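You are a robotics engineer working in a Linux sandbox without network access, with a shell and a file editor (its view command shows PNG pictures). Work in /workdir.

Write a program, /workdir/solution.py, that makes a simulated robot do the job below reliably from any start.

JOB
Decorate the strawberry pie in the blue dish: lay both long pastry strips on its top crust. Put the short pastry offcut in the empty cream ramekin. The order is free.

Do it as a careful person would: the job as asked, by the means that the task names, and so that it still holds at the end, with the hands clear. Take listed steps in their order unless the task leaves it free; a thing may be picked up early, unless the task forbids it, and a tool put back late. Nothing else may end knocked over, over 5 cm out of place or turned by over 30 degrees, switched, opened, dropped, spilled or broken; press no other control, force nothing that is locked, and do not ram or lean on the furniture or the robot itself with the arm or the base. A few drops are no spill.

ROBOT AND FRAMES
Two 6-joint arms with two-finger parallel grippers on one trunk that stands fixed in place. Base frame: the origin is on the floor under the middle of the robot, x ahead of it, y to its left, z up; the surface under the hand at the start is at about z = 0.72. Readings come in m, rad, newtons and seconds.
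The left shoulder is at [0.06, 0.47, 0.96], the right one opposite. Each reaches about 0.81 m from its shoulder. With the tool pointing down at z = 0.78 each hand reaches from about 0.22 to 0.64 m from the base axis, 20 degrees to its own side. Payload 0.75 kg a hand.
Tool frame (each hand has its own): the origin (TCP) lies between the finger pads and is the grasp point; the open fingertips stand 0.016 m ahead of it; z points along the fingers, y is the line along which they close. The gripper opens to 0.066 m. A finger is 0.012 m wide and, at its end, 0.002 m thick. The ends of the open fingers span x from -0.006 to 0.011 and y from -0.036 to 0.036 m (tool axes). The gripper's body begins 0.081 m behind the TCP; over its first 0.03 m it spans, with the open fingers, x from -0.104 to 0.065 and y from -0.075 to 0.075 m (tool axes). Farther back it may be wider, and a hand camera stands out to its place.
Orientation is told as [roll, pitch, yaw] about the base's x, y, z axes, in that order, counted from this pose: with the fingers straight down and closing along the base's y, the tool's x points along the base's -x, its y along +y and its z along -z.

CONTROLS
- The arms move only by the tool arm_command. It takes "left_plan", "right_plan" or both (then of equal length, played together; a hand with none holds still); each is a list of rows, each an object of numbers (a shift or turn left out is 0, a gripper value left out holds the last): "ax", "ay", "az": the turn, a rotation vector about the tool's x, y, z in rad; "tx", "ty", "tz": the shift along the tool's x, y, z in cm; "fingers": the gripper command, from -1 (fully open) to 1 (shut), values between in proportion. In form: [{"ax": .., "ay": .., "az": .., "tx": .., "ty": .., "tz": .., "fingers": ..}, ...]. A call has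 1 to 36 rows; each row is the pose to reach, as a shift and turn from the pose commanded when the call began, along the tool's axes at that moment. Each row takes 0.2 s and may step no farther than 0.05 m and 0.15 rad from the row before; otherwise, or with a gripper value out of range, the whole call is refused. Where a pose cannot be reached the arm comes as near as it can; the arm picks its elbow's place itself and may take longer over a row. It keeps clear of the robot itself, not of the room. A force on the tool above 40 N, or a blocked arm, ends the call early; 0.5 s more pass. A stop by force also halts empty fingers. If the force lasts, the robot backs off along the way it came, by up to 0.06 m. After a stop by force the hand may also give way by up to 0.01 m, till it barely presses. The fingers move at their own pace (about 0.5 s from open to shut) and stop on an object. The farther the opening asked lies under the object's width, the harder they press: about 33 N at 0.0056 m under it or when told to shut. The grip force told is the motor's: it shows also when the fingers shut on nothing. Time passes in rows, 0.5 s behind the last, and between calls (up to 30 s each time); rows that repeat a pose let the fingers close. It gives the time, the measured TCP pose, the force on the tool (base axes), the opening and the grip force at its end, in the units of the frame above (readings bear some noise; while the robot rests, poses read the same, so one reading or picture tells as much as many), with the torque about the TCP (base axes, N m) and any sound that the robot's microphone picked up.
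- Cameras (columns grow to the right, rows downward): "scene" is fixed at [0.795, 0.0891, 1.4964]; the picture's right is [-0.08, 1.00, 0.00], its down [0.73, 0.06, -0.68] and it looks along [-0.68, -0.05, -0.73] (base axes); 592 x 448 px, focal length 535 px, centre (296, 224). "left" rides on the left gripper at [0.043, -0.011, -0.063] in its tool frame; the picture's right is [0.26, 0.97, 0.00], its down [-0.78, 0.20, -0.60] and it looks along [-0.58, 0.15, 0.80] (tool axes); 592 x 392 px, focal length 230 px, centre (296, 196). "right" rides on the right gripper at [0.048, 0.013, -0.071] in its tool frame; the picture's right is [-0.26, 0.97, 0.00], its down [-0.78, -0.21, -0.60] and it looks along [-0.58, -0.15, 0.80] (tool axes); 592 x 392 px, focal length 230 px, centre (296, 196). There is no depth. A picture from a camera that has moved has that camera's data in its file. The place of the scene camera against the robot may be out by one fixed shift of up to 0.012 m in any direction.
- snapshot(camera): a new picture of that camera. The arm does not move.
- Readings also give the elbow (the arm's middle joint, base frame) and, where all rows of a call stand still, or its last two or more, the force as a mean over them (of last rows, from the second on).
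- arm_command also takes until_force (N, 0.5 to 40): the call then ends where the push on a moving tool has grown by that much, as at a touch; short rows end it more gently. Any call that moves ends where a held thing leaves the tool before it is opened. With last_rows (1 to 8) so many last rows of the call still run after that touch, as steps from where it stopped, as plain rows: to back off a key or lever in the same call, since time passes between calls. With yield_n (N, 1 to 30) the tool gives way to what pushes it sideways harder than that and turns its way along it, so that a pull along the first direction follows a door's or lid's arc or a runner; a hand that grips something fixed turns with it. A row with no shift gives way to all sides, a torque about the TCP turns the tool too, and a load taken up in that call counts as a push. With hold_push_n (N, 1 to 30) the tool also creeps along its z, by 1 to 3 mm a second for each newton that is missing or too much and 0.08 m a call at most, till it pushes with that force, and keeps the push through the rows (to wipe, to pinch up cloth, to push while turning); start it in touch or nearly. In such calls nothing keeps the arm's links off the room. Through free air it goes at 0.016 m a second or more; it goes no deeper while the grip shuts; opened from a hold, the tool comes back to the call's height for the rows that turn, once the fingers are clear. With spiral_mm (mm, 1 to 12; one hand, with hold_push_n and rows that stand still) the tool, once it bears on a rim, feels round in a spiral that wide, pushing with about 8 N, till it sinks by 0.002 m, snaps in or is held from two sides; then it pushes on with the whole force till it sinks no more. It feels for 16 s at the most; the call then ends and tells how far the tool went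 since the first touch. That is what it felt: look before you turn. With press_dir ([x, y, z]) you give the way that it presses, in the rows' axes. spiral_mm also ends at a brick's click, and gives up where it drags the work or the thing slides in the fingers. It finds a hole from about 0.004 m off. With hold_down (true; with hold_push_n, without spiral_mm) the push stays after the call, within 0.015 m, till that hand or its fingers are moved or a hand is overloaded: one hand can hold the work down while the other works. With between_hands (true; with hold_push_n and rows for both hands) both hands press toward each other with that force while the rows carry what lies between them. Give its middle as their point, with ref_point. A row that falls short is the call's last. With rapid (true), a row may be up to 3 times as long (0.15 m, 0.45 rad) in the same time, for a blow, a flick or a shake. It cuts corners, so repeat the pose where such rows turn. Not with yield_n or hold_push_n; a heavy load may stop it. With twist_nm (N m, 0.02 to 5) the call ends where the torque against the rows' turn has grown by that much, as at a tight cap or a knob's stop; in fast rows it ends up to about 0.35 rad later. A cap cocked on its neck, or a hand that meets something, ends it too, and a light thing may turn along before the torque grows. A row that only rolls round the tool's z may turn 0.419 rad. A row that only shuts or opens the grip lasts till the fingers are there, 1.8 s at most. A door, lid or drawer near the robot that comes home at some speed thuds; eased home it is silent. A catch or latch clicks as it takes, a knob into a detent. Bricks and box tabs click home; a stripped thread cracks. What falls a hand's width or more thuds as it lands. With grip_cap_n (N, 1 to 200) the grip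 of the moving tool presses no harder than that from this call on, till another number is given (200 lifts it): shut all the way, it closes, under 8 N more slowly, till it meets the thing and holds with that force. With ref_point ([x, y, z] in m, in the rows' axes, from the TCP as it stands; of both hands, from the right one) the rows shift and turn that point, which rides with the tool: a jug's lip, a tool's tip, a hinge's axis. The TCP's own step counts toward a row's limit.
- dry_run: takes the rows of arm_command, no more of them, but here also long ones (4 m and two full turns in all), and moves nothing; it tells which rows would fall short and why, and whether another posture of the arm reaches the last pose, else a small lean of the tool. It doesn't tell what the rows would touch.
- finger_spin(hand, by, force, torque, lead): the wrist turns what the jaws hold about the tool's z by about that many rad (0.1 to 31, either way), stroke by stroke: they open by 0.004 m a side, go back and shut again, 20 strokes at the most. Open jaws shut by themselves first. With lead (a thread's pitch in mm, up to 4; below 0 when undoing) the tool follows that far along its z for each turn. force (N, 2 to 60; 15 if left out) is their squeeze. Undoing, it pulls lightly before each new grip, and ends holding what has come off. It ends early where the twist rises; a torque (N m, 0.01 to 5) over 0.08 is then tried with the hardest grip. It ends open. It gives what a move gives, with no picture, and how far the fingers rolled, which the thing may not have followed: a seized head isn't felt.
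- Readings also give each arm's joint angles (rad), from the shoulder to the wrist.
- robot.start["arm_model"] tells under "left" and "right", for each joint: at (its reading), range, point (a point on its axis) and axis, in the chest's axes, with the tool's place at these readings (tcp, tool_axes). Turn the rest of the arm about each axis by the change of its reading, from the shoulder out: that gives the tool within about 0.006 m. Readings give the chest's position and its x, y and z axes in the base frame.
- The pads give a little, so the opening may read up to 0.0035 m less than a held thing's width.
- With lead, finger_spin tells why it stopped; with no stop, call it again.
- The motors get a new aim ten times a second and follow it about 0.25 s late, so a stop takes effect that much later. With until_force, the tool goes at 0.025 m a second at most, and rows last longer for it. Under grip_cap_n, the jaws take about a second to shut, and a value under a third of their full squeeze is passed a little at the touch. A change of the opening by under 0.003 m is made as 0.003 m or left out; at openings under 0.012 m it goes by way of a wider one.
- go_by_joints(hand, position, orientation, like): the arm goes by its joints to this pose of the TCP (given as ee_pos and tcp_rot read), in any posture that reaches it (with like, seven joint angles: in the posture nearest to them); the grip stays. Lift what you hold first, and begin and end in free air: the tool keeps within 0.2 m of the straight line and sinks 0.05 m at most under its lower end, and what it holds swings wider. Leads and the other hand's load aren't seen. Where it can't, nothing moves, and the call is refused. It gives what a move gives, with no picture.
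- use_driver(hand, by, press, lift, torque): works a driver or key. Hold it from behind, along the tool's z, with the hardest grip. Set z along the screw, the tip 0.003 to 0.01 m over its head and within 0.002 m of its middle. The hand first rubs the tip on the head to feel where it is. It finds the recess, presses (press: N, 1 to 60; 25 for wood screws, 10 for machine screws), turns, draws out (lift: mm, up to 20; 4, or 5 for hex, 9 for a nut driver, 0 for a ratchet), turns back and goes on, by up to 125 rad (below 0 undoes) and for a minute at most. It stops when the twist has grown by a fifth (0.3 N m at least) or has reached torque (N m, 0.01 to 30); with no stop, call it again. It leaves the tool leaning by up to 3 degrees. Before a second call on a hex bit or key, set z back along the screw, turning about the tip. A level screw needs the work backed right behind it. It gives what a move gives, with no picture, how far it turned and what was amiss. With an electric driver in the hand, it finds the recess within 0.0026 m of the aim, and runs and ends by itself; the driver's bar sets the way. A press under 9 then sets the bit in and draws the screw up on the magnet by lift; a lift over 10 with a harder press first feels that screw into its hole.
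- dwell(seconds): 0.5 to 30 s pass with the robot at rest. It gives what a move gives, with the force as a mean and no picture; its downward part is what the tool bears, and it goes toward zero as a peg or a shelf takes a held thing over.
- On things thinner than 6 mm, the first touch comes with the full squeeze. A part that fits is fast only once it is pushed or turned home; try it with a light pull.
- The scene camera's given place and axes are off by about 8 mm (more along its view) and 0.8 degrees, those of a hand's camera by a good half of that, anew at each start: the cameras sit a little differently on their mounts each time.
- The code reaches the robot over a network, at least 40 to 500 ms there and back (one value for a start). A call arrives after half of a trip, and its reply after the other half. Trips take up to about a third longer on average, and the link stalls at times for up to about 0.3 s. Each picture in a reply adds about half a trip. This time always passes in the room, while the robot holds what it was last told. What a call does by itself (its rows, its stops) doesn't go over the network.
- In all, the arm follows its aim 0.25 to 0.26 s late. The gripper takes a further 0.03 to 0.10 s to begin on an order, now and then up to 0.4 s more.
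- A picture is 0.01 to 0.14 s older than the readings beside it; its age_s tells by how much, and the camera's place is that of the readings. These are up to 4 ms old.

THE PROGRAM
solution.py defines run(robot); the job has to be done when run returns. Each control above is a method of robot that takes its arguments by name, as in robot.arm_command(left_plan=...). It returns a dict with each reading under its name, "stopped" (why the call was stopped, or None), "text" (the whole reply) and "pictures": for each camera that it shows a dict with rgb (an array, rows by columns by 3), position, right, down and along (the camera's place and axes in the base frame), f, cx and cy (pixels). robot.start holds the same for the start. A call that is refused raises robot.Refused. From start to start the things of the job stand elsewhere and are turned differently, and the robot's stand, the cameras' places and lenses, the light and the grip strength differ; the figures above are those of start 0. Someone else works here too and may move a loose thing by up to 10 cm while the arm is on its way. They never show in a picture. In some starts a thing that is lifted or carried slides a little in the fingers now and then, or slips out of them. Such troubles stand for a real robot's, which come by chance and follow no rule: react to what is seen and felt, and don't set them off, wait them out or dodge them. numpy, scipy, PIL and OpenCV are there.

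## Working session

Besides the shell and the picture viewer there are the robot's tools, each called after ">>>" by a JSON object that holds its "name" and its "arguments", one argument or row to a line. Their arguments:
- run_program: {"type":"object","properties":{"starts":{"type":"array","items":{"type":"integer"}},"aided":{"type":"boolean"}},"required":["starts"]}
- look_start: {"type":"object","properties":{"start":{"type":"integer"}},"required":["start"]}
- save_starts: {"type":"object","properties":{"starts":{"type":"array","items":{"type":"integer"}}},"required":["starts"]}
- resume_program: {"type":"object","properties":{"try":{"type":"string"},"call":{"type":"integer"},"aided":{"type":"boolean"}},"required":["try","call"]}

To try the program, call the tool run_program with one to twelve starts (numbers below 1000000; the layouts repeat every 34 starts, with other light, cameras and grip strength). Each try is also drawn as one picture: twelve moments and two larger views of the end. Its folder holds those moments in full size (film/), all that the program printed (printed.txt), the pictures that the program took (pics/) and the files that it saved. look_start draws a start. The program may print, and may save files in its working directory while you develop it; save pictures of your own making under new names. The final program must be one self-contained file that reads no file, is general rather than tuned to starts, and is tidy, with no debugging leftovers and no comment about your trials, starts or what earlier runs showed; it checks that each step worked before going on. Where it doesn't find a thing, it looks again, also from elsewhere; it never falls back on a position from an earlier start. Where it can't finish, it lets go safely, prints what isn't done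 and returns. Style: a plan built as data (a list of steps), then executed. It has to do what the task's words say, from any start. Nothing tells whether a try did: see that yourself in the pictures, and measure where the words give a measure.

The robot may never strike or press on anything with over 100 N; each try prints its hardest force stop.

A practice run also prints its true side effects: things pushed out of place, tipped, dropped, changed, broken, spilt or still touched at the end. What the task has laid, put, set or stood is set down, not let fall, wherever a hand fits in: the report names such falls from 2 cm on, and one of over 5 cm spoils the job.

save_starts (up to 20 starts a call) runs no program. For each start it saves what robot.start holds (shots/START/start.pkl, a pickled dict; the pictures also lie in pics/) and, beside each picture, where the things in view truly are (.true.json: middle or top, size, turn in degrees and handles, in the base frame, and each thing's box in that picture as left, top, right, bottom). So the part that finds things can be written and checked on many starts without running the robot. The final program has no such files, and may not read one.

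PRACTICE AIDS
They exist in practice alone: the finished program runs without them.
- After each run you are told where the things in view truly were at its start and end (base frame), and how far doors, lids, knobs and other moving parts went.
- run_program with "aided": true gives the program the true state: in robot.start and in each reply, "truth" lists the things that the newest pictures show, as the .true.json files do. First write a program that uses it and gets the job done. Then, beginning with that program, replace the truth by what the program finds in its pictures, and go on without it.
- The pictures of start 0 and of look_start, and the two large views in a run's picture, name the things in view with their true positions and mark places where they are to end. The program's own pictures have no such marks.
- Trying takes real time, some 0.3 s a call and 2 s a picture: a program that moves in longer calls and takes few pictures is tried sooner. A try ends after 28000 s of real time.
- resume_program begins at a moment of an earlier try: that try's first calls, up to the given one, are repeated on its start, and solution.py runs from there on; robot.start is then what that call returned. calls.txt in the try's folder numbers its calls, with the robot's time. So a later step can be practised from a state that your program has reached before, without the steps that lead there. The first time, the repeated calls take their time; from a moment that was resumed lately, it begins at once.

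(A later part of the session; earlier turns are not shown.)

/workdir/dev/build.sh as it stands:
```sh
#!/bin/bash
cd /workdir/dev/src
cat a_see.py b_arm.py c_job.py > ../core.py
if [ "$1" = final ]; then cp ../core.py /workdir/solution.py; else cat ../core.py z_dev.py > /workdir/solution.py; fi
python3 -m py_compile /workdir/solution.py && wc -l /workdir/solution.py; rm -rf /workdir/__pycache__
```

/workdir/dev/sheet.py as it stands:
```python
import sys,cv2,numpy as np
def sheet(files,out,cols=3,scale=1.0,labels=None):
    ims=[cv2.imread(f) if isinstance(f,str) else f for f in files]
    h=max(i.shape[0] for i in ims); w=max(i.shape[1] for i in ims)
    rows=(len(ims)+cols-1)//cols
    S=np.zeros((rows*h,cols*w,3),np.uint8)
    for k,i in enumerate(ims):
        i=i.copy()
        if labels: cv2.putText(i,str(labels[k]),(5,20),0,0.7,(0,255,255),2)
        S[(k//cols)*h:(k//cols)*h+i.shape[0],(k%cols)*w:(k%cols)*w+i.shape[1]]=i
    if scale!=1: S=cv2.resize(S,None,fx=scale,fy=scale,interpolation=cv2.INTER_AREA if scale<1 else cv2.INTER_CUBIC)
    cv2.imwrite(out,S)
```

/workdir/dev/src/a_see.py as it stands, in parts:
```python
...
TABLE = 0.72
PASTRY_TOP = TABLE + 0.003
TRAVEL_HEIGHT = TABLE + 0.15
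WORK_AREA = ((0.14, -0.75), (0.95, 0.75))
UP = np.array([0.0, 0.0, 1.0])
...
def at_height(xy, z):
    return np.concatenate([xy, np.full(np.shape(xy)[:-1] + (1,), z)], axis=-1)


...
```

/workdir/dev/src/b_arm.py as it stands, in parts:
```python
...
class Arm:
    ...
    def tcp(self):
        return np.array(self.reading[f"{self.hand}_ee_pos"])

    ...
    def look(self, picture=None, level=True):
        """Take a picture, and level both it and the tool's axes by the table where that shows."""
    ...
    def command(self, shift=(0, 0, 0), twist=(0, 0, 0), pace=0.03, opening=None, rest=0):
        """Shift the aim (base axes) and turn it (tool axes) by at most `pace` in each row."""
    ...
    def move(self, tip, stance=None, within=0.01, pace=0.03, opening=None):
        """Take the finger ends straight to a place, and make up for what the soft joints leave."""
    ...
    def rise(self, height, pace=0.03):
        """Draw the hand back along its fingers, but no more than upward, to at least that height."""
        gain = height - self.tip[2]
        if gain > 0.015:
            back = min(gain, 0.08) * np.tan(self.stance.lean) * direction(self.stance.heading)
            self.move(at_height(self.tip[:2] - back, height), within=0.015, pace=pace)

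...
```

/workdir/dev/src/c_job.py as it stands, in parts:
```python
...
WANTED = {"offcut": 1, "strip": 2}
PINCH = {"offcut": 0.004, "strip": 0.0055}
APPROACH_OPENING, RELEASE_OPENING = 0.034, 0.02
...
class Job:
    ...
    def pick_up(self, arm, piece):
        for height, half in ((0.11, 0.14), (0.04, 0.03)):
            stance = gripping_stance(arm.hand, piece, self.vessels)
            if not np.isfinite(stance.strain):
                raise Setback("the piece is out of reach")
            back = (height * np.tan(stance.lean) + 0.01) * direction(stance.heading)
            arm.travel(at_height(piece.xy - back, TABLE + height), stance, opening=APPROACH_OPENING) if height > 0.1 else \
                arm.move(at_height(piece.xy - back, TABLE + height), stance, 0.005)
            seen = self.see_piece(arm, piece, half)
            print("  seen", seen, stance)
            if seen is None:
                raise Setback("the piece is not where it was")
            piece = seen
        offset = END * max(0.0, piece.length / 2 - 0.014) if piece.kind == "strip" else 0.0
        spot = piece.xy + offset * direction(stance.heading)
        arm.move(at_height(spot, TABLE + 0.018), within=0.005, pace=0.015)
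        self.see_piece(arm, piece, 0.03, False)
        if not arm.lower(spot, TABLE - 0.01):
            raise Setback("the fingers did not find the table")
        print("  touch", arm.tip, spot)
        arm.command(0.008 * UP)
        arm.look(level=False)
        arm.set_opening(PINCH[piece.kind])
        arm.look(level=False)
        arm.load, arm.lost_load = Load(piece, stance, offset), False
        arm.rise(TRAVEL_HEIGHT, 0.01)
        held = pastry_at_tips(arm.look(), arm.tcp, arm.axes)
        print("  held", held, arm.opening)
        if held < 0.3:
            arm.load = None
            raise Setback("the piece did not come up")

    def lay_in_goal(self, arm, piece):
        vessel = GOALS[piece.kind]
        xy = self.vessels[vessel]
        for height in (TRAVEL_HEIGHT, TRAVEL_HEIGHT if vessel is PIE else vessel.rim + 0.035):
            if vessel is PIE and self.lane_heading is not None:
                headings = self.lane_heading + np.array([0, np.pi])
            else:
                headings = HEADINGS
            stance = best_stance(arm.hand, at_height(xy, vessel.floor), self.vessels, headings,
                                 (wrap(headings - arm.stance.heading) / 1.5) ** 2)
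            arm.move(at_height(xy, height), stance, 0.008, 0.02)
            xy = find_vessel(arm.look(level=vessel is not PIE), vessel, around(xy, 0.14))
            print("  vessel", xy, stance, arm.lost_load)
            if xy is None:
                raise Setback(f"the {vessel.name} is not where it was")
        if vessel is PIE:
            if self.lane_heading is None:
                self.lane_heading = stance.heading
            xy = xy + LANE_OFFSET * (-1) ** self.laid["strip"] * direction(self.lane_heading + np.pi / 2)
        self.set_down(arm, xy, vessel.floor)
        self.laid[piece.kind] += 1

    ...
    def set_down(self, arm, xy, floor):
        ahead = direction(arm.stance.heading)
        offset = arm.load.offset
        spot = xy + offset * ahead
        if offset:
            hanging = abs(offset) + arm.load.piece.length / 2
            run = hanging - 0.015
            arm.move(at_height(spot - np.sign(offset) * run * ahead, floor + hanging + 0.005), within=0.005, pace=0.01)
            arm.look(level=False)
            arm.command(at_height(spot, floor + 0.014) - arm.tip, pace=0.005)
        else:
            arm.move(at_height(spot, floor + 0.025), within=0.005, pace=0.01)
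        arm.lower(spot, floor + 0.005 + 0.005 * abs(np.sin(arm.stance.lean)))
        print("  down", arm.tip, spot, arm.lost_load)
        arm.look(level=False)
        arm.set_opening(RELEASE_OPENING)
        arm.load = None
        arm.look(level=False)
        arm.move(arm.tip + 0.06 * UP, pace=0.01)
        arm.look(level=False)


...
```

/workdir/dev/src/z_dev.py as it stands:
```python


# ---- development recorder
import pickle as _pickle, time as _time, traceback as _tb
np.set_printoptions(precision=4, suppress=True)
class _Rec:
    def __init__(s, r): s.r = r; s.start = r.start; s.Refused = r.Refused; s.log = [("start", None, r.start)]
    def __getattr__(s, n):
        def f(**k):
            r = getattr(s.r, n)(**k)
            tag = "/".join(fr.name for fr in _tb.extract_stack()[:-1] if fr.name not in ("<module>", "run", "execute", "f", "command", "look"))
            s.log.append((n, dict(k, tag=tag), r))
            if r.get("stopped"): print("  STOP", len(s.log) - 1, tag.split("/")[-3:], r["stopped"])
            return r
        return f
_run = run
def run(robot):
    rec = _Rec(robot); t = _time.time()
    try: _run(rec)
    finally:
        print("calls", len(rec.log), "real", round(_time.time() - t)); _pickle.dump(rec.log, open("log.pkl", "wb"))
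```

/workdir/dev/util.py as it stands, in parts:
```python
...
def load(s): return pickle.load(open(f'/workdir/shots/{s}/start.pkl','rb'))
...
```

```bash
cd /workdir && cat > dev/lg.py <<'E'
import sys,pickle,cv2,numpy as np
sys.path.insert(0,'/workdir/dev')
from sheet import sheet
np.set_printoptions(precision=4,suppress=True,linewidth=190)
def log(run): return pickle.load(open(f'/workdir/runs/{run}/log.pkl','rb'))
def short(k): return '/'.join(k['tag'].split('/')[-2:])
def pics(run,a=0,b=10000): return [(i,short(k),list(r['pictures'].values())[0]) for i,(n,k,r) in enumerate(log(run)) if n=='snapshot' and a<=i<=b]
if __name__=='__main__':
    run,mode=sys.argv[1:3]; a,b=(int(sys.argv[3]),int(sys.argv[4])) if len(sys.argv)>3 else (0,10000)
    if mode in('pics','crop'):
        P=pics(run,a,b); f=(lambda im:im) if mode=='pics' else (lambda im:im[0:260,166:426])
        sheet([f(p['rgb'])[...,::-1] for i,t,p in P],'/workdir/dev/view/a.png',4 if mode=='pics' else 7,0.7 if mode=='pics' else 1,[f'{i} {t.split("/")[-1]}' for i,t,p in P])
    else:
        for i,(n,k,r) in enumerate(log(run)):
            if not(a<=i<=b) or i==0: continue
            if n=='snapshot':
                if mode in('truth','all'):
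                    for t in r.get('truth',[]):
                        if 'pastry' in t['name']:
                            c=np.array(t['corners']); print(i,short(k),t['name'][7:],t['centre'],'top',t['top_z'],'sides',np.round(np.linalg.norm(c-np.roll(c,1,0),axis=1)*1000)[:2])
                elif mode=='calls': print(i,'snap')
            elif mode in('calls','all'):
                h='left' if 'left_plan' in k else 'right'; row=k[h+'_plan'][-1]
                print(i,short(k),h[0],len(k[h+'_plan']),np.round([row['tx']*10,row['ty']*10,row['tz']*10],1),'t',r['time'],r[h+'_ee_pos'],'F',r[h+'_wrist_force'],r[h+'_gripper_width'],r['stopped'] or '')
E
python3 dev/lg.py 006_start0 crop; python3 dev/lg.py 006_start0 truth | grep -v offcut | awk 'NR>0' | head -70 | cut -c1-110; grep STOP runs/006_start*/printed.txt
```

```text
2 _run_code/survey strip [0.349, 0.028, 0.722] top 0.724 sides [12. 71.]
2 _run_code/survey strip [0.449, 0.035, 0.722] top 0.724 sides [62. 14.]
6 pick_up/see_piece strip [0.349, 0.028, 0.722] top 0.724 sides [12. 71.]
6 pick_up/see_piece strip [0.449, 0.035, 0.722] top 0.724 sides [62. 14.]
8 pick_up/see_piece strip [0.349, 0.028, 0.722] top 0.724 sides [12. 71.]
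8 pick_up/see_piece strip [0.449, 0.035, 0.722] top 0.724 sides [62. 14.]
11 pick_up/see_piece strip [0.349, 0.028, 0.722] top 0.724 sides [12. 71.]
11 pick_up/see_piece strip [0.449, 0.035, 0.722] top 0.724 sides [62. 14.]
19 _run_code/pick_up strip [0.349, 0.028, 0.722] top 0.724 sides [12. 71.]
19 _run_code/pick_up strip [0.449, 0.035, 0.722] top 0.724 sides [62. 14.]
21 _run_code/pick_up strip [0.349, 0.028, 0.722] top 0.724 sides [12. 71.]
21 _run_code/pick_up strip [0.449, 0.035, 0.722] top 0.724 sides [62. 14.]
24 _run_code/pick_up strip [0.349, 0.028, 0.722] top 0.724 sides [12. 71.]
24 _run_code/pick_up strip [0.449, 0.035, 0.722] top 0.724 sides [62. 14.]
27 _run_code/lay_in_goal strip [0.349, 0.028, 0.722] top 0.724 sides [12. 71.]
27 _run_code/lay_in_goal strip [0.449, 0.035, 0.722] top 0.724 sides [62. 14.]
29 _run_code/lay_in_goal strip [0.349, 0.028, 0.722] top 0.724 sides [12. 71.]
29 _run_code/lay_in_goal strip [0.449, 0.035, 0.722] top 0.724 sides [62. 14.]
35 lay_in_goal/set_down strip [0.349, 0.028, 0.722] top 0.724 sides [12. 71.]
35 lay_in_goal/set_down strip [0.449, 0.035, 0.722] top 0.724 sides [62. 14.]
37 lay_in_goal/set_down strip [0.349, 0.028, 0.722] top 0.724 sides [12. 71.]
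37 lay_in_goal/set_down strip [0.449, 0.035, 0.722] top 0.724 sides [62. 14.]
39 lay_in_goal/set_down strip [0.349, 0.028, 0.722] top 0.724 sides [12. 71.]
39 lay_in_goal/set_down strip [0.449, 0.035, 0.722] top 0.724 sides [62. 14.]
44 pick_up/see_piece strip [0.349, 0.028, 0.722] top 0.724 sides [12. 71.]
44 pick_up/see_piece strip [0.449, 0.035, 0.722] top 0.724 sides [62. 14.]
47 pick_up/see_piece strip [0.349, 0.028, 0.722] top 0.724 sides [12. 71.]
47 pick_up/see_piece strip [0.449, 0.035, 0.722] top 0.724 sides [62. 14.]
49 pick_up/see_piece strip [0.349, 0.028, 0.722] top 0.724 sides [12. 71.]
49 pick_up/see_piece strip [0.449, 0.035, 0.722] top 0.724 sides [62. 14.]
59 _run_code/pick_up strip [0.349, 0.028, 0.722] top 0.724 sides [12. 71.]
59 _run_code/pick_up strip [0.449, 0.035, 0.722] top 0.724 sides [62. 14.]
61 _run_code/pick_up strip [0.349, 0.028, 0.722] top 0.724 sides [12. 71.]
61 _run_code/pick_up strip [0.449, 0.035, 0.723] top 0.728 sides [69. 14.]
64 _run_code/pick_up strip [0.349, 0.028, 0.722] top 0.724 sides [12. 71.]
64 _run_code/pick_up strip [0.452, 0.055, 0.785] top 0.888 sides [163.  13.]
66 _run_code/lay_in_goal strip [0.349, 0.028, 0.722] top 0.724 sides [12. 71.]
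66 _run_code/lay_in_goal strip [0.415, 0.193, 0.758] top 0.829 sides [ 12. 115.]
69 _run_code/lay_in_goal strip [0.349, 0.028, 0.722] top 0.724 sides [12. 71.]
69 _run_code/lay_in_goal strip [0.415, 0.193, 0.757] top 0.823 sides [ 12. 110.]
72 lay_in_goal/set_down strip [0.349, 0.028, 0.722] top 0.724 sides [12. 71.]
72 lay_in_goal/set_down strip [0.415, 0.193, 0.756] top 0.82 sides [ 12. 108.]
77 lay_in_goal/set_down strip [0.349, 0.028, 0.722] top 0.724 sides [12. 71.]
77 lay_in_goal/set_down strip [0.415, 0.193, 0.756] top 0.82 sides [ 12. 108.]
79 lay_in_goal/set_down strip [0.349, 0.028, 0.722] top 0.724 sides [12. 71.]
79 lay_in_goal/set_down strip [0.415, 0.193, 0.756] top 0.82 sides [ 12. 108.]
82 lay_in_goal/set_down strip [0.349, 0.028, 0.722] top 0.724 sides [12. 71.]
82 lay_in_goal/set_down strip [0.415, 0.193, 0.756] top 0.82 sides [ 12. 108.]
86 pick_up/see_piece strip [0.349, 0.028, 0.722] top 0.724 sides [12. 71.]
86 pick_up/see_piece strip [0.415, 0.193, 0.756] top 0.82 sides [ 12. 108.]
89 pick_up/see_piece strip [0.349, 0.028, 0.722] top 0.724 sides [12. 71.]
89 pick_up/see_piece strip [0.415, 0.193, 0.756] top 0.82 sides [ 12. 108.]
91 pick_up/see_piece strip [0.349, 0.028, 0.722] top 0.724 sides [12. 71.]
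91 pick_up/see_piece strip [0.415, 0.193, 0.756] top 0.82 sides [ 12. 108.]
101 _run_code/pick_up strip [0.349, 0.028, 0.722] top 0.724 sides [12. 71.]
101 _run_code/pick_up strip [0.415, 0.193, 0.756] top 0.82 sides [ 12. 108.]
103 _run_code/pick_up strip [0.349, 0.028, 0.722] top 0.727 sides [ 5. 77.]
103 _run_code/pick_up strip [0.415, 0.193, 0.756] top 0.82 sides [ 12. 108.]
106 _run_code/pick_up strip [0.347, 0.018, 0.848] top 0.875 sides [ 5. 45.]
106 _run_code/pick_up strip [0.415, 0.193, 0.756] top 0.82 sides [ 12. 108.]
109 _run_code/lay_in_goal strip [0.349, 0.33, 0.847] top 0.873 sides [ 7. 43.]
109 _run_code/lay_in_goal strip [0.415, 0.193, 0.756] top 0.82 sides [ 12. 108.]
111 _run_code/lay_in_goal strip [0.366, 0.334, 0.852] top 0.879 sides [ 5. 44.]
111 _run_code/lay_in_goal strip [0.415, 0.193, 0.756] top 0.82 sides [ 12. 108.]
114 lay_in_goal/set_down strip [0.356, 0.343, 0.782] top 0.791 sides [33. 28.]
114 lay_in_goal/set_down strip [0.415, 0.193, 0.756] top 0.82 sides [ 12. 108.]
118 lay_in_goal/set_down strip [0.356, 0.343, 0.782] top 0.791 sides [33. 27.]
118 lay_in_goal/set_down strip [0.415, 0.193, 0.756] top 0.82 sides [ 12. 108.]
120 lay_in_goal/set_down strip [0.356, 0.343, 0.782] top 0.791 sides [33. 27.]
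120 lay_in_goal/set_down strip [0.415, 0.193, 0.756] top 0.82 sides [ 12. 108.]
```

View /workdir/dev/view/a.png

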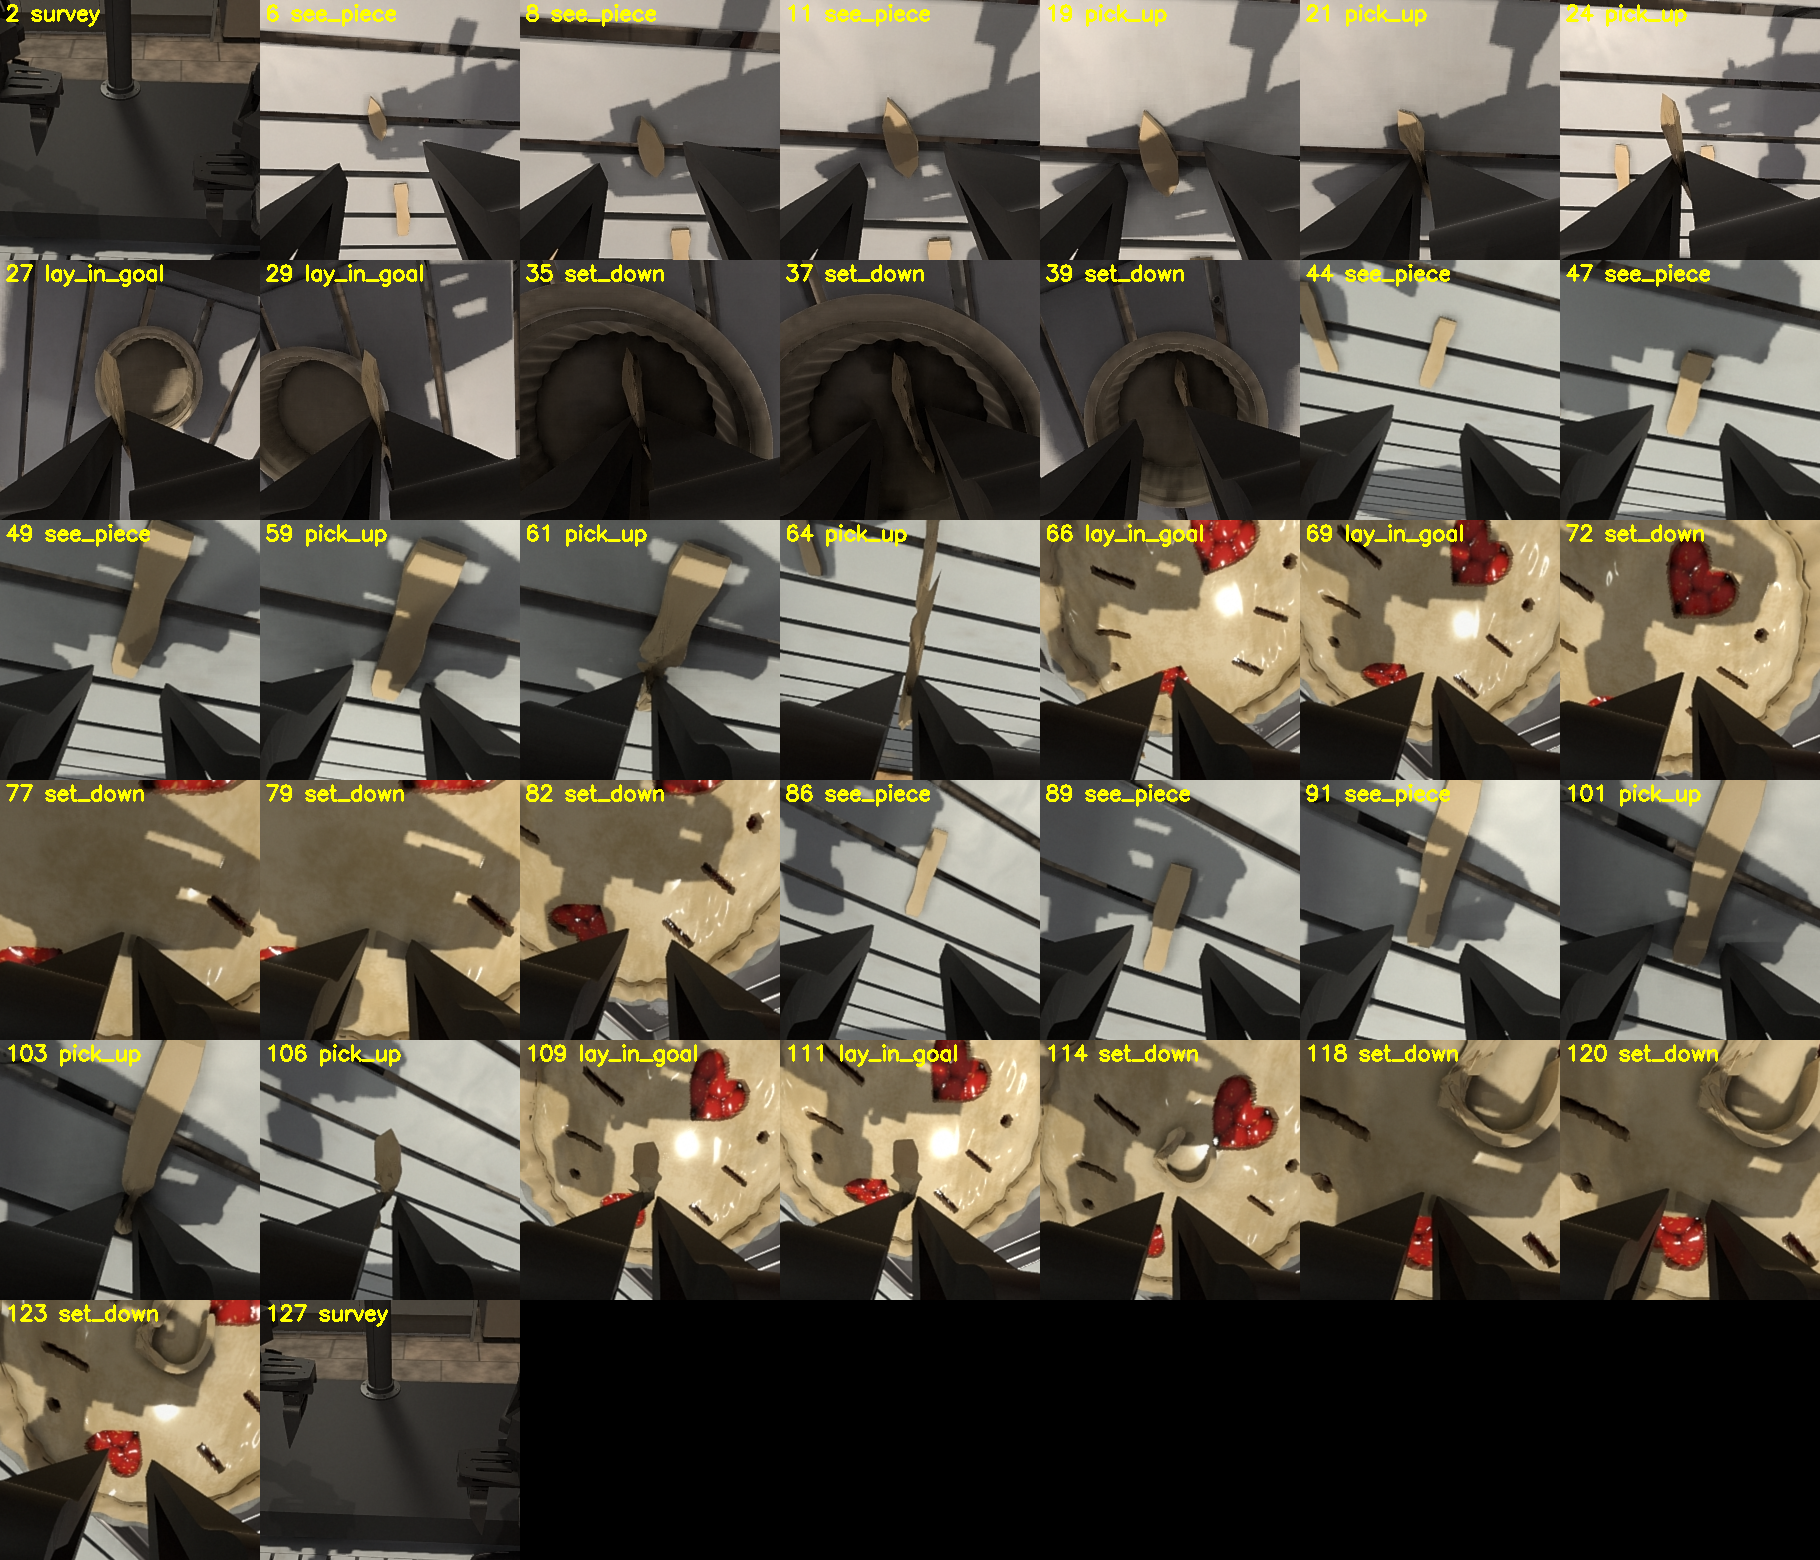

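```bash
cd /workdir && python3 - <<'E'
import sys; sys.path.insert(0,'dev')
from lg import *
P={i:p for i,t,p in pics('006_start0')}
ims=[cv2.resize(P[i]['rgb'][0:200,200:420,::-1],None,fx=2,fy=2,interpolation=cv2.INTER_CUBIC) for i in (47,49,64)]
ims.append(cv2.resize(P[127]['rgb'][248:448,372:592,::-1],None,fx=2,fy=2,interpolation=cv2.INTER_CUBIC))
Q=pics('006_start1'); print([(i,t.split('/')[-1]) for i,t,p in Q])
Q=[(i,p) for i,t,p in Q if 'pick_up' in t and i>40]
L=[47,49,64,127]
for i,p in Q[2:6]+Q[-8:]:
    ims.append(cv2.resize(p['rgb'][0:200,200:420,::-1],None,fx=2,fy=2,interpolation=cv2.INTER_CUBIC)); L.append(i)
sheet(ims,'dev/view/a.png',4,0.85,L)
E
python3 dev/lg.py 006_start0 calls 48 66 | cut -c1-150;  python3 dev/lg.py 006_start0 calls 100 114 | cut -c1-150
```

```text
[(1, 'survey'), (5, 'see_piece'), (7, 'see_piece'), (10, 'see_piece'), (18, 'pick_up'), (20, 'pick_up'), (23, 'pick_up'), (26, 'lay_in_goal'), (28, 'lay_in_goal'), (34, 'set_down'), (36, 'set_down'), (38, 'set_down'), (43, 'see_piece'), (45, 'see_piece'), (47, 'see_piece'), (55, 'pick_up'), (57, 'pick_up'), (60, 'pick_up'), (63, 'survey'), (67, 'see_piece'), (69, 'see_piece'), (72, 'see_piece'), (82, 'pick_up'), (84, 'pick_up'), (87, 'pick_up'), (89, 'lay_in_goal'), (91, 'lay_in_goal'), (93, 'set_down'), (100, 'set_down'), (102, 'set_down'), (105, 'set_down'), (109, 'see_piece'), (111, 'see_piece'), (114, 'see_piece'), (124, 'pick_up'), (126, 'pick_up'), (129, 'pick_up'), (132, 'survey'), (136, 'see_piece'), (138, 'see_piece')]
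48 pick_up/move l 4 [-34.2   0.9  35.1] t 56.1 [0.4514, 0.0156, 0.7543] F [-17.5, 17.6, 5.3] 0.034 
49 snap
50 pick_up/lower l 1 [ 2.2 -0.9  7.4] t 57.4 [0.4505, 0.0151, 0.7465] F [-6.6, 7.8, 6.0] 0.034 
51 pick_up/lower l 1 [ 1.  -0.6  3.6] t 58.3 [0.4506, 0.0139, 0.7445] F [-6.3, 7.9, 5.6] 0.034 
52 pick_up/lower l 1 [ 1.3 -0.8  2.5] t 59.2 [0.4511, 0.0133, 0.7436] F [3.7, -2.3, 4.1] 0.034 
53 pick_up/lower l 1 [ 1.4 -1.1  2. ] t 60.1 [0.4501, 0.0138, 0.7405] F [-0.3, 0.8, 4.6] 0.034 
54 pick_up/lower l 1 [ 1.1 -0.6  1.8] t 61.0 [0.4491, 0.0142, 0.7388] F [4.9, -4.5, 4.3] 0.034 
55 pick_up/lower l 1 [ 0.9 -0.   1.8] t 61.9 [0.4491, 0.014, 0.738] F [3.4, -2.9, 6.1] 0.034 
56 pick_up/lower l 1 [ 1.  -0.1  1.8] t 62.7 [0.4492, 0.014, 0.7379] F [-2.2, 5.3, 10.8] 0.034 
57 pick_up/lower l 1 [0.7 0.1 1.9] t 63.6 [0.4494, 0.0139, 0.7379] F [1.5, 0.5, 11.6] 0.0344 
58 _run_code/pick_up l 1 [-2.9 -0.2 -7.5] t 64.5 [0.4493, 0.014, 0.7378] F [7.3, -6.6, 4.0] 0.0342 
59 snap
60 pick_up/set_opening l 2 [0. 0. 0.] t 66.5 [0.4479, 0.0147, 0.7383] F [2.9, -1.1, 5.0] 0.0055 
61 snap
62 rise/move l 16 [ -23.8   -5.2 -148.9] t 70.7 [0.4439, 0.0465, 0.8581] F [-0.2, -1.1, -8.5] 0.0061 
63 rise/move l 3 [ -9.8   4.7 -26.6] t 72.0 [0.4521, 0.046, 0.8897] F [15.1, -14.5, -2.9] 0.0061 
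64 snap
65 lay_in_goal/move l 15 [ 256.4 -121.   -91.7] t 76.1 [0.3578, 0.3227, 0.8908] F [12.3, -7.4, -4.5] 0.0061 
66 snap
100 _run_code/pick_up l 1 [-0.8 -0.2 -8. ] t 110.8 [0.3552, 0.0079, 0.7367] F [-0.6, -0.4, 2.7] 0.0342 
101 snap
102 pick_up/set_opening l 2 [0. 0. 0.] t 113.3 [0.3553, 0.0094, 0.7368] F [0.3, -2.0, 2.3] 0.0061 
103 snap
104 rise/move l 15 [  -4.6   -4.4 -149.5] t 117.4 [0.3505, 0.0216, 0.8633] F [0.4, -2.4, -8.2] 0.0061 
105 rise/move l 3 [ -5.4   2.  -22.8] t 118.8 [0.3546, 0.0185, 0.8872] F [0.7, -1.2, -7.6] 0.0061 
106 snap
107 lay_in_goal/move l 16 [305.7  45.2 -26.2] t 123.1 [0.3595, 0.3217, 0.8896] F [14.3, -7.5, -2.1] 0.0061 
108 lay_in_goal/move l 1 [6.9 2.7 3.4] t 124.0 [0.3583, 0.3287, 0.8875] F [11.3, -5.5, -3.9] 0.0061 
109 snap
110 lay_in_goal/move l 1 [-10.2  16.4   0.9] t 125.1 [0.3746, 0.3332, 0.8932] F [-12.1, 3.8, 0.1] 0.0061 
111 snap
112 set_down/move l 5 [ 19.3 -17.3  34.8] t 127.1 [0.3524, 0.3379, 0.8622] F [2.1, 0.8, 6.9] 0.0061 
113 set_down/move l 1 [ 1.3 -4.2  3.5] t 128.0 [0.349, 0.3363, 0.8582] F [2.4, 1.0, 6.7] 0.0061 
114 snap
```

View /workdir/dev/view/a.png

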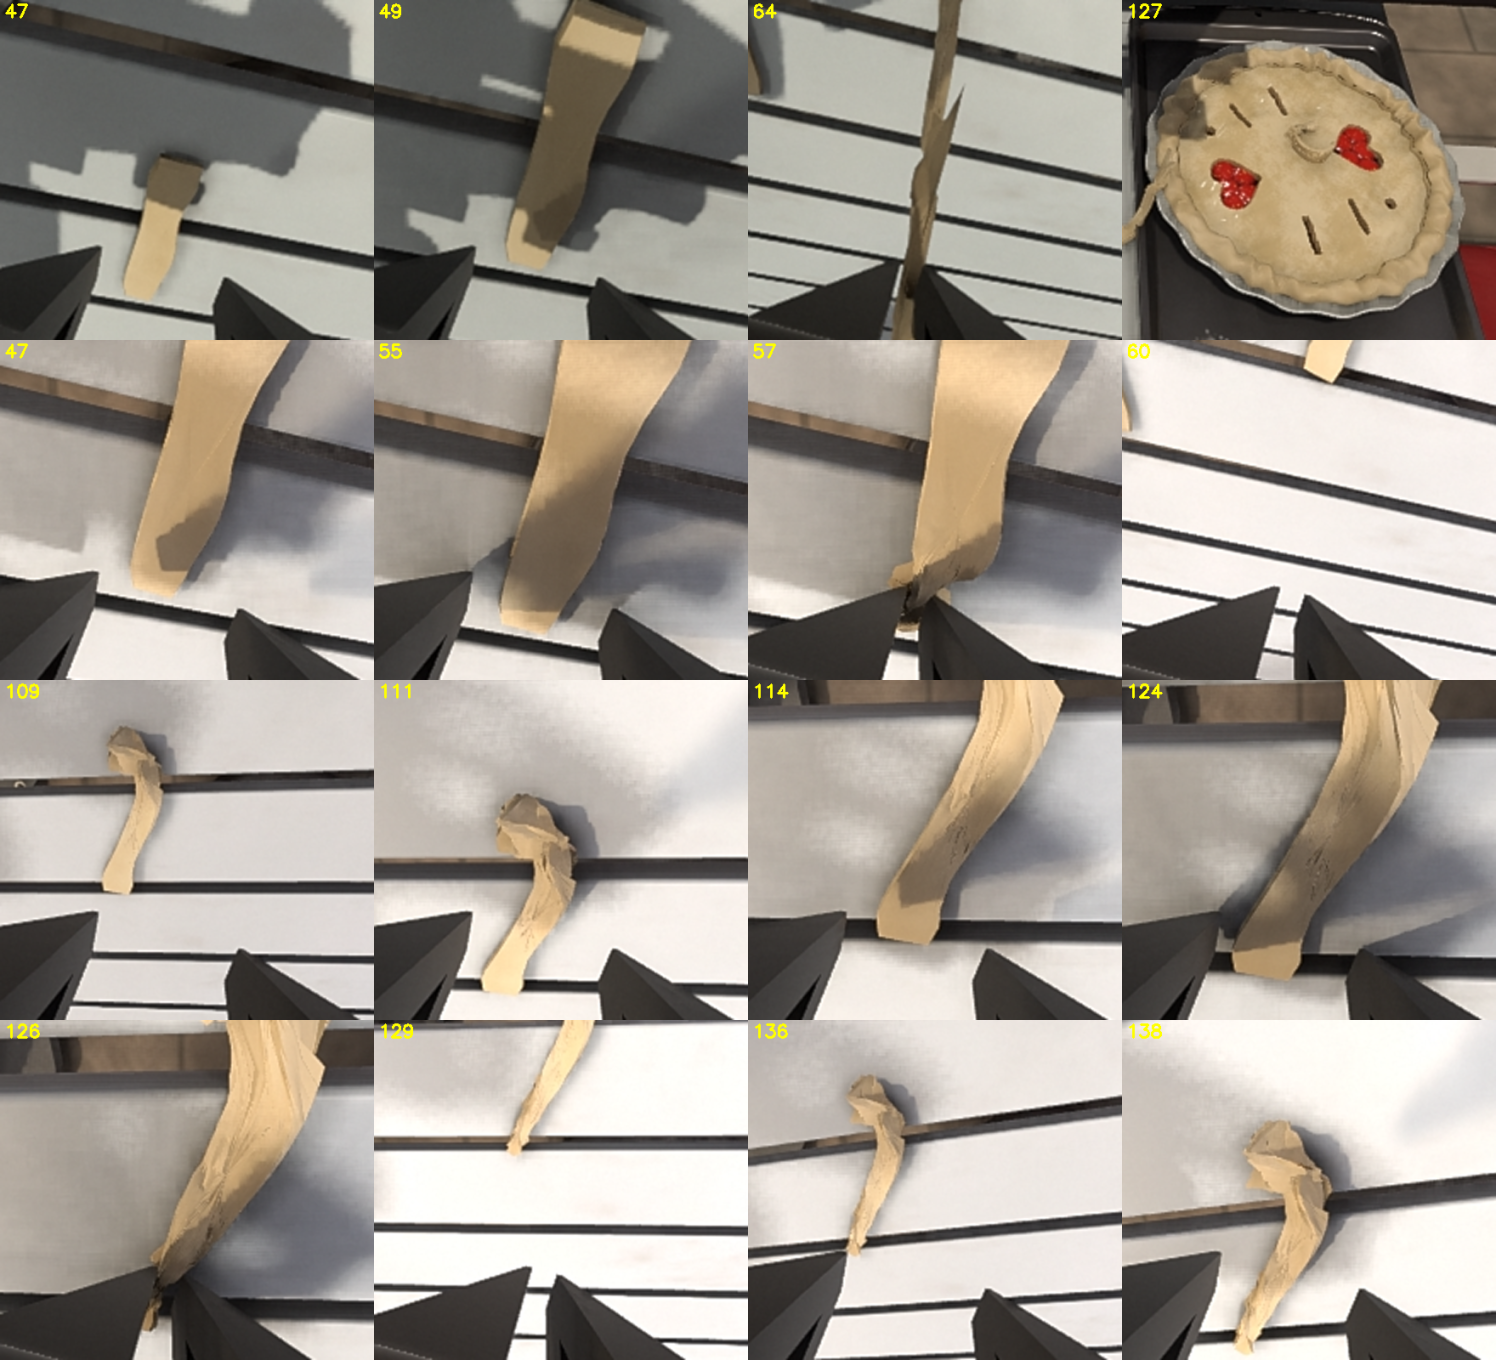

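```bash
cd /workdir && python3 - <<'E'
p='dev/src/c_job.py'; s=open(p).read()
s=s.replace("END = 1","END = 0").replace('"strip": 0.0055','"strip": 0.005')
s=s.replace("        arm.rise(TRAVEL_HEIGHT, 0.01)\n","        arm.command(0.05 * UP, pace=0.004)\n        arm.look(level=False)\n        arm.rise(TRAVEL_HEIGHT, 0.02)\n")
s=s.replace('            print("  seen", seen, stance)\n','')
s=s.replace('print("  vessel", xy, stance, arm.lost_load)','print("  vessel", xy)')
s=s.replace("            arm.move(at_height(spot, floor + 0.025), within=0.005, pace=0.01)\n","            arm.move(at_height(spot, floor + 0.025), within=0.005, pace=0.01)\n            arm.look(level=False)\n")
open(p,'w').write(s)
p='dev/src/a_see.py'; s=open(p).read()
s=s.replace("TRAVEL_HEIGHT = TABLE + 0.15","TRAVEL_HEIGHT = TABLE + 0.125")
open(p,'w').write(s)
E
dev/build.sh
```

```text
713 /workdir/solution.py
```

>>> {"name": "run_program", "arguments": {
  "starts": [0,1,8,13],
  "aided": true
}}

```text
start 0: the program ran to its end; ended at 123 s after 105 calls; force stops 0; side effects: none; picture: runs/007_start0/film.png
truly, at the start (base frame, m): pastry offcut middle [0.379, -0.07, 0.722]; ramekin middle [0.255, -0.263, 0.743], turned -52.0 degrees; pastry strip middle [0.349, 0.028, 0.722]; strawberry pie middle [0.372, 0.337, 0.753]; pastry strip middle [0.449, 0.035, 0.722]; pie dish middle [0.372, 0.334, 0.751], turned 0.0 degrees; baking sheet middle [0.39, 0.33, 0.729], turned 0.0 degrees
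truly, at the end (base frame, m): pastry offcut middle [0.249, -0.264, 0.732]; ramekin middle [0.255, -0.263, 0.743], turned -52.0 degrees; pastry strip middle [0.349, 0.028, 0.722]; strawberry pie middle [0.372, 0.337, 0.753]; pastry strip middle [0.322, 0.107, 0.727]; pie dish middle [0.372, 0.334, 0.751], turned 0.0 degrees; baking sheet middle [0.39, 0.33, 0.729], turned 0.0 degrees
pick_up: offcut, right hand
  touch [ 0.378  -0.0605  0.723 ] [ 0.3758 -0.0625]
  held 0.9777777777777777 0.004
lay_in_goal: offcut, right hand
  vessel [ 0.2517 -0.2573]
  vessel [ 0.2539 -0.2575]
  down [ 0.2516 -0.2595  0.732 ] [ 0.2539 -0.2575] False
pick_up: strip, left hand
  touch [0.4509 0.0326 0.7222] [0.4504 0.0345]
  held 1.0 0.005
lay_in_goal: strip, left hand
  vessel [0.3732 0.3358]
  vessel [0.3732 0.3382]
  down [0.3888 0.3511 0.7799] [0.3885 0.351 ] False
pick_up: strip, left hand
setback: the piece is not where it was
pick_up: strip, left hand
setback: the piece is not where it was
{'offcut': 1, 'strip': 1}
calls 106 real 264

start 1: the program ran to its end; ended at 181 s after 140 calls; force stops 5, the hardest at 40 N; side effects: ramekin was pushed out of place; offcut is still touched; picture: runs/007_start1/film.png
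truly, at the start (base frame, m): pastry offcut middle [0.379, -0.07, 0.722]; ramekin middle [0.327, -0.271, 0.743], turned -156.0 degrees; pastry strip middle [0.349, 0.028, 0.722]; strawberry pie middle [0.372, 0.337, 0.753]; pastry strip middle [0.449, 0.035, 0.722]; pie dish middle [0.372, 0.334, 0.751], turned 0.0 degrees; baking sheet middle [0.39, 0.33, 0.729], turned 0.0 degrees
truly, at the end (base frame, m): pastry offcut middle [0.324, -0.106, 1.009]; ramekin middle [0.501, -0.253, 0.743], turned -154.0 degrees; pastry strip middle [0.359, 0.317, 0.781]; strawberry pie middle [0.372, 0.337, 0.753]; pastry strip middle [0.41, 0.185, 0.727]; pie dish middle [0.372, 0.334, 0.751], turned 0.0 degrees; baking sheet middle [0.39, 0.33, 0.729], turned 0.0 degrees
pick_up: offcut, right hand
  touch [ 0.3823 -0.0738  0.7228] [ 0.382  -0.0742]
  held 1.0 0.004
lay_in_goal: offcut, right hand
  vessel [ 0.3285 -0.2738]
  vessel [ 0.4245 -0.2798]
  STOP 33 ['lay_in_goal', 'set_down', 'move'] stopped in row 2 (right hand): the force on the tool passed its limit at 40 N (the readings are from after the stop); the commanded pose is now the measured one
  STOP 35 ['lay_in_goal', 'set_down', 'move'] stopped in row 2 (right hand): the force on the tool passed its limit at 40 N (the readings are from after the stop); the commanded pose is now the measured one
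  STOP 39 ['lay_in_goal', 'set_down', 'lower'] stopped in row 1 (right hand): the force on the tool passed its limit at 40 N (the readings are from after the stop); the commanded pose is now the measured one
  STOP 43 ['lay_in_goal', 'set_down', 'lower'] stopped in row 1 (right hand): the force on the tool passed its limit at 40 N (the readings are from after the stop); the commanded pose is now the measured one
  STOP 47 ['lay_in_goal', 'set_down', 'lower'] stopped in row 1 (right hand): the force on the tool passed its limit at 40 N (the readings are from after the stop); the commanded pose is now the measured one
  down [ 0.4523 -0.2598  0.7663] [ 0.4245 -0.2798] False
pick_up: strip, left hand
  touch [0.4535 0.0291 0.7239] [0.4516 0.0305]
  held 1.0 0.0046
lay_in_goal: strip, left hand
  vessel [0.3771 0.3245]
  vessel [0.3745 0.3337]
  down [0.388  0.3477 0.7801] [0.3898 0.3466] False
pick_up: strip, left hand
  touch [0.3515 0.0306 0.7212] [0.3503 0.0314]
  held 1.0 0.0046
lay_in_goal: strip, left hand
  vessel [0.3743 0.3352]
  vessel [0.3758 0.3321]
  down [0.3603 0.3186 0.7809] [0.3605 0.3192] False
{'offcut': 1, 'strip': 2}
calls 141 real 1207

start 8: the program ran to its end; ended at 137 s after 128 calls; force stops 0; side effects: none; picture: runs/007_start8/film.png
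truly, at the start (base frame, m): pastry offcut middle [0.289, -0.388, 0.722]; ramekin middle [0.242, -0.154, 0.743], turned 97.0 degrees; pastry strip middle [0.337, -0.298, 0.722]; strawberry pie middle [0.572, -0.096, 0.753]; pastry strip middle [0.413, -0.364, 0.722]; pie dish middle [0.57, -0.098, 0.751], turned -45.0 degrees
truly, at the end (base frame, m): pastry offcut middle [0.234, -0.152, 0.732]; ramekin middle [0.247, -0.152, 0.743], turned 99.0 degrees; pastry strip middle [0.568, -0.081, 0.781]; strawberry pie middle [0.572, -0.096, 0.753]; pastry strip middle [0.61, -0.127, 0.78]; pie dish middle [0.57, -0.098, 0.751], turned -45.0 degrees
pick_up: offcut, right hand
  touch [ 0.29   -0.3872  0.72  ] [ 0.2888 -0.387 ]
  held 0.7555555555555555 0.0038
lay_in_goal: offcut, right hand
  vessel [ 0.2449 -0.1482]
  vessel [ 0.2435 -0.1497]
  down [ 0.2429 -0.151   0.7322] [ 0.2435 -0.1497] False
pick_up: strip, right hand
  touch [ 0.3413 -0.2925  0.7201] [ 0.3385 -0.2942]
  held 0.9111111111111111 0.0042
lay_in_goal: strip, right hand
  vessel [ 0.5791 -0.0894]
  vessel [ 0.5795 -0.0872]
  down [ 0.5637 -0.0724  0.7822] [ 0.5666 -0.0719] False
pick_up: strip, right hand
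  touch [ 0.4135 -0.3632  0.72  ] [ 0.4105 -0.3652]
  held 1.0 0.0042
lay_in_goal: strip, right hand
  vessel [ 0.5734 -0.0941]
  vessel [ 0.577  -0.0899]
  down [ 0.5909 -0.1061  0.7826] [ 0.5898 -0.1052] False
{'offcut': 1, 'strip': 2}
calls 129 real 399

start 13: the program ran to its end; ended at 188 s after 141 calls; force stops 0; side effects: none; picture: runs/007_start13/film.png
truly, at the start (base frame, m): pastry offcut middle [0.671, 0.077, 0.722]; ramekin middle [0.647, -0.142, 0.743], turned -91.0 degrees; pastry strip middle [0.581, 0.126, 0.722]; strawberry pie middle [0.378, 0.36, 0.753]; pastry strip middle [0.646, 0.201, 0.722]; pie dish middle [0.38, 0.358, 0.751], turned 45.0 degrees; baking sheet middle [0.396, 0.368, 0.729], turned 45.0 degrees
truly, at the end (base frame, m): pastry offcut middle [0.379, 0.29, 0.776]; ramekin middle [0.647, -0.142, 0.743], turned -91.0 degrees; pastry strip middle [0.379, 0.344, 0.782]; strawberry pie middle [0.378, 0.36, 0.753]; pastry strip middle [0.636, 0.302, 0.726]; baking sheet middle [0.396, 0.368, 0.729], turned 45.0 degrees; pie dish middle [0.38, 0.358, 0.751], turned 45.0 degrees; glass measuring jug middle [0.954, 0.39, 0.779], turned -45.0 degrees
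pick_up: offcut, left hand
  touch [0.6678 0.0823 0.7251] [0.673  0.0796]
  held 0.9555555555555556 0.004
lay_on_table: offcut, left hand
  down [0.3761 0.0669 0.7251] [0.3758 0.0671] False
pick_up: offcut, right hand
setback: the piece is out of reach
pick_up: strip, left hand
  touch [0.6556 0.1977 0.7249] [0.6535 0.1986]
  held 0.6222222222222222 0.0042
lay_in_goal: strip, left hand
  vessel [0.3833 0.3556]
  vessel [0.384  0.3555]
  down [0.3937 0.3732 0.7804] [0.394  0.3728] False
pick_up: strip, left hand
  touch [0.582  0.1248 0.7239] [0.5817 0.1271]
  held 1.0 0.0043
lay_in_goal: strip, left hand
  vessel [0.3858 0.3547]
  vessel [0.3863 0.3533]
  down [0.3767 0.3358 0.7808] [0.3763 0.336 ] False
pick_up: strip, left hand
setback: the piece is out of reach
{'offcut': 0, 'strip': 2}
calls 142 real 426
```

```bash
ls /workdir/runs
```

```text
003_start0
004_start2
005_start1
005_start3
006_start0
006_start1
007_start0
007_start1
007_start13
007_start8
```

```bash
cd /workdir && cat > dev/hold.py <<'E'
import sys; sys.path.insert(0,'dev')
from lg import *
# the pictures and true extents from each pinch to the lay
ims=[];L=[]
for run in sys.argv[2:]:
    G=log(run); on=False; tcp=None; row=[]
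    for i,(n,k,r) in enumerate(G):
        if i==0: continue
        if n=='arm_command':
            h='left' if 'left_plan' in k else 'right'; tcp=np.array(r[h+'_ee_pos']); tm=r['time']
            if 'pick_up/set_opening' in k['tag'] and not on: on=True; t0=tm; row=[]; out=f'{run} {i}'; name=None
            if 'set_down/set_opening' in k['tag'] or 'survey' in k['tag']:
                if on and sys.argv[1] in name:
                    print(out); row=row[:7]; ims+=[x for x,_ in row]+[np.zeros((10,10,3),np.uint8)]*(7-len(row)); L+=[x for _,x in row]+['']*(7-len(row))
                on=False
        elif on:
            T=[t for t in r.get('truth',[]) if 'pastry' in t['name']]
            if name is None: name=min(T,key=lambda t:np.linalg.norm(t['centre']-tcp))['name'] if T else 'pastry strip offcut'
            T=[t for t in T if t['name']==name]
            if T:
                t=min(T,key=lambda t:np.linalg.norm(t['centre']-tcp)); c=np.array(t['corners'])
                out+=' | %.0fs dz%.0f top%.0f L%.0f'%(tm-t0,(t['centre'][2]-tcp[2]+.016)*1000,(t['top_z']-tcp[2]+.016)*1000,np.linalg.norm(c-np.roll(c,1,0),axis=1).max()*1000)
            row.append((cv2.resize(list(r['pictures'].values())[0]['rgb'][60:220,216:376,::-1],None,fx=1.6,fy=1.6,interpolation=cv2.INTER_CUBIC),f'{run[9:]}:{i}'))
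sheet(ims,'dev/view/a.png',7,1,L)
E
python3 dev/hold.py strip 007_start0 007_start1 007_start13 007_start8
```

```text
007_start0 63 | 0s dz-0 top4 L68 | 4s dz-9 top5 L65 | 6s dz-14 top7 L57 | 10s dz-17 top10 L52 | 12s dz-21 top10 L61 | 15s dz-13 top9 L49 | 19s dz-1 top7 L55
007_start1 72 | 0s dz-1 top3 L67 | 4s dz-9 top5 L55 | 6s dz-11 top6 L48 | 10s dz-11 top11 L41 | 13s dz-12 top12 L42 | 17s dz-10 top13 L40 | 22s dz-1 top12 L45
007_start1 114 | 0s dz1 top5 L75 | 4s dz-15 top3 L51 | 6s dz-20 top2 L32 | 11s dz-22 top2 L26 | 12s dz-22 top1 L26 | 16s dz-12 top1 L46 | 21s dz-1 top7 L48
007_start13 73 | 0s dz-1 top9 L65 | 4s dz-18 top-0 L54 | 6s dz-37 top-5 L39 | 10s dz-122 top-113 L82 | 14s dz-120 top-111 L82 | 16s dz-78 top-69 L82 | 20s dz-54 top-45 L82
007_start13 111 | 0s dz-2 top3 L75 | 4s dz-13 top5 L59 | 6s dz-20 top3 L33 | 11s dz-17 top8 L31 | 14s dz-18 top7 L31 | 17s dz-10 top8 L39 | 22s dz0 top8 L44
007_start8 61 | 0s dz2 top8 L75 | 4s dz-11 top10 L39 | 6s dz-12 top10 L36 | 11s dz-15 top9 L35 | 12s dz-15 top10 L35 | 15s dz-10 top10 L40 | 17s dz-1 top10 L48
007_start8 101 | 0s dz2 top8 L68 | 4s dz-7 top9 L58 | 5s dz-8 top10 L58 | 11s dz-12 top11 L55 | 12s dz-12 top12 L55 | 14s dz-10 top12 L56 | 18s dz0 top11 L62
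```

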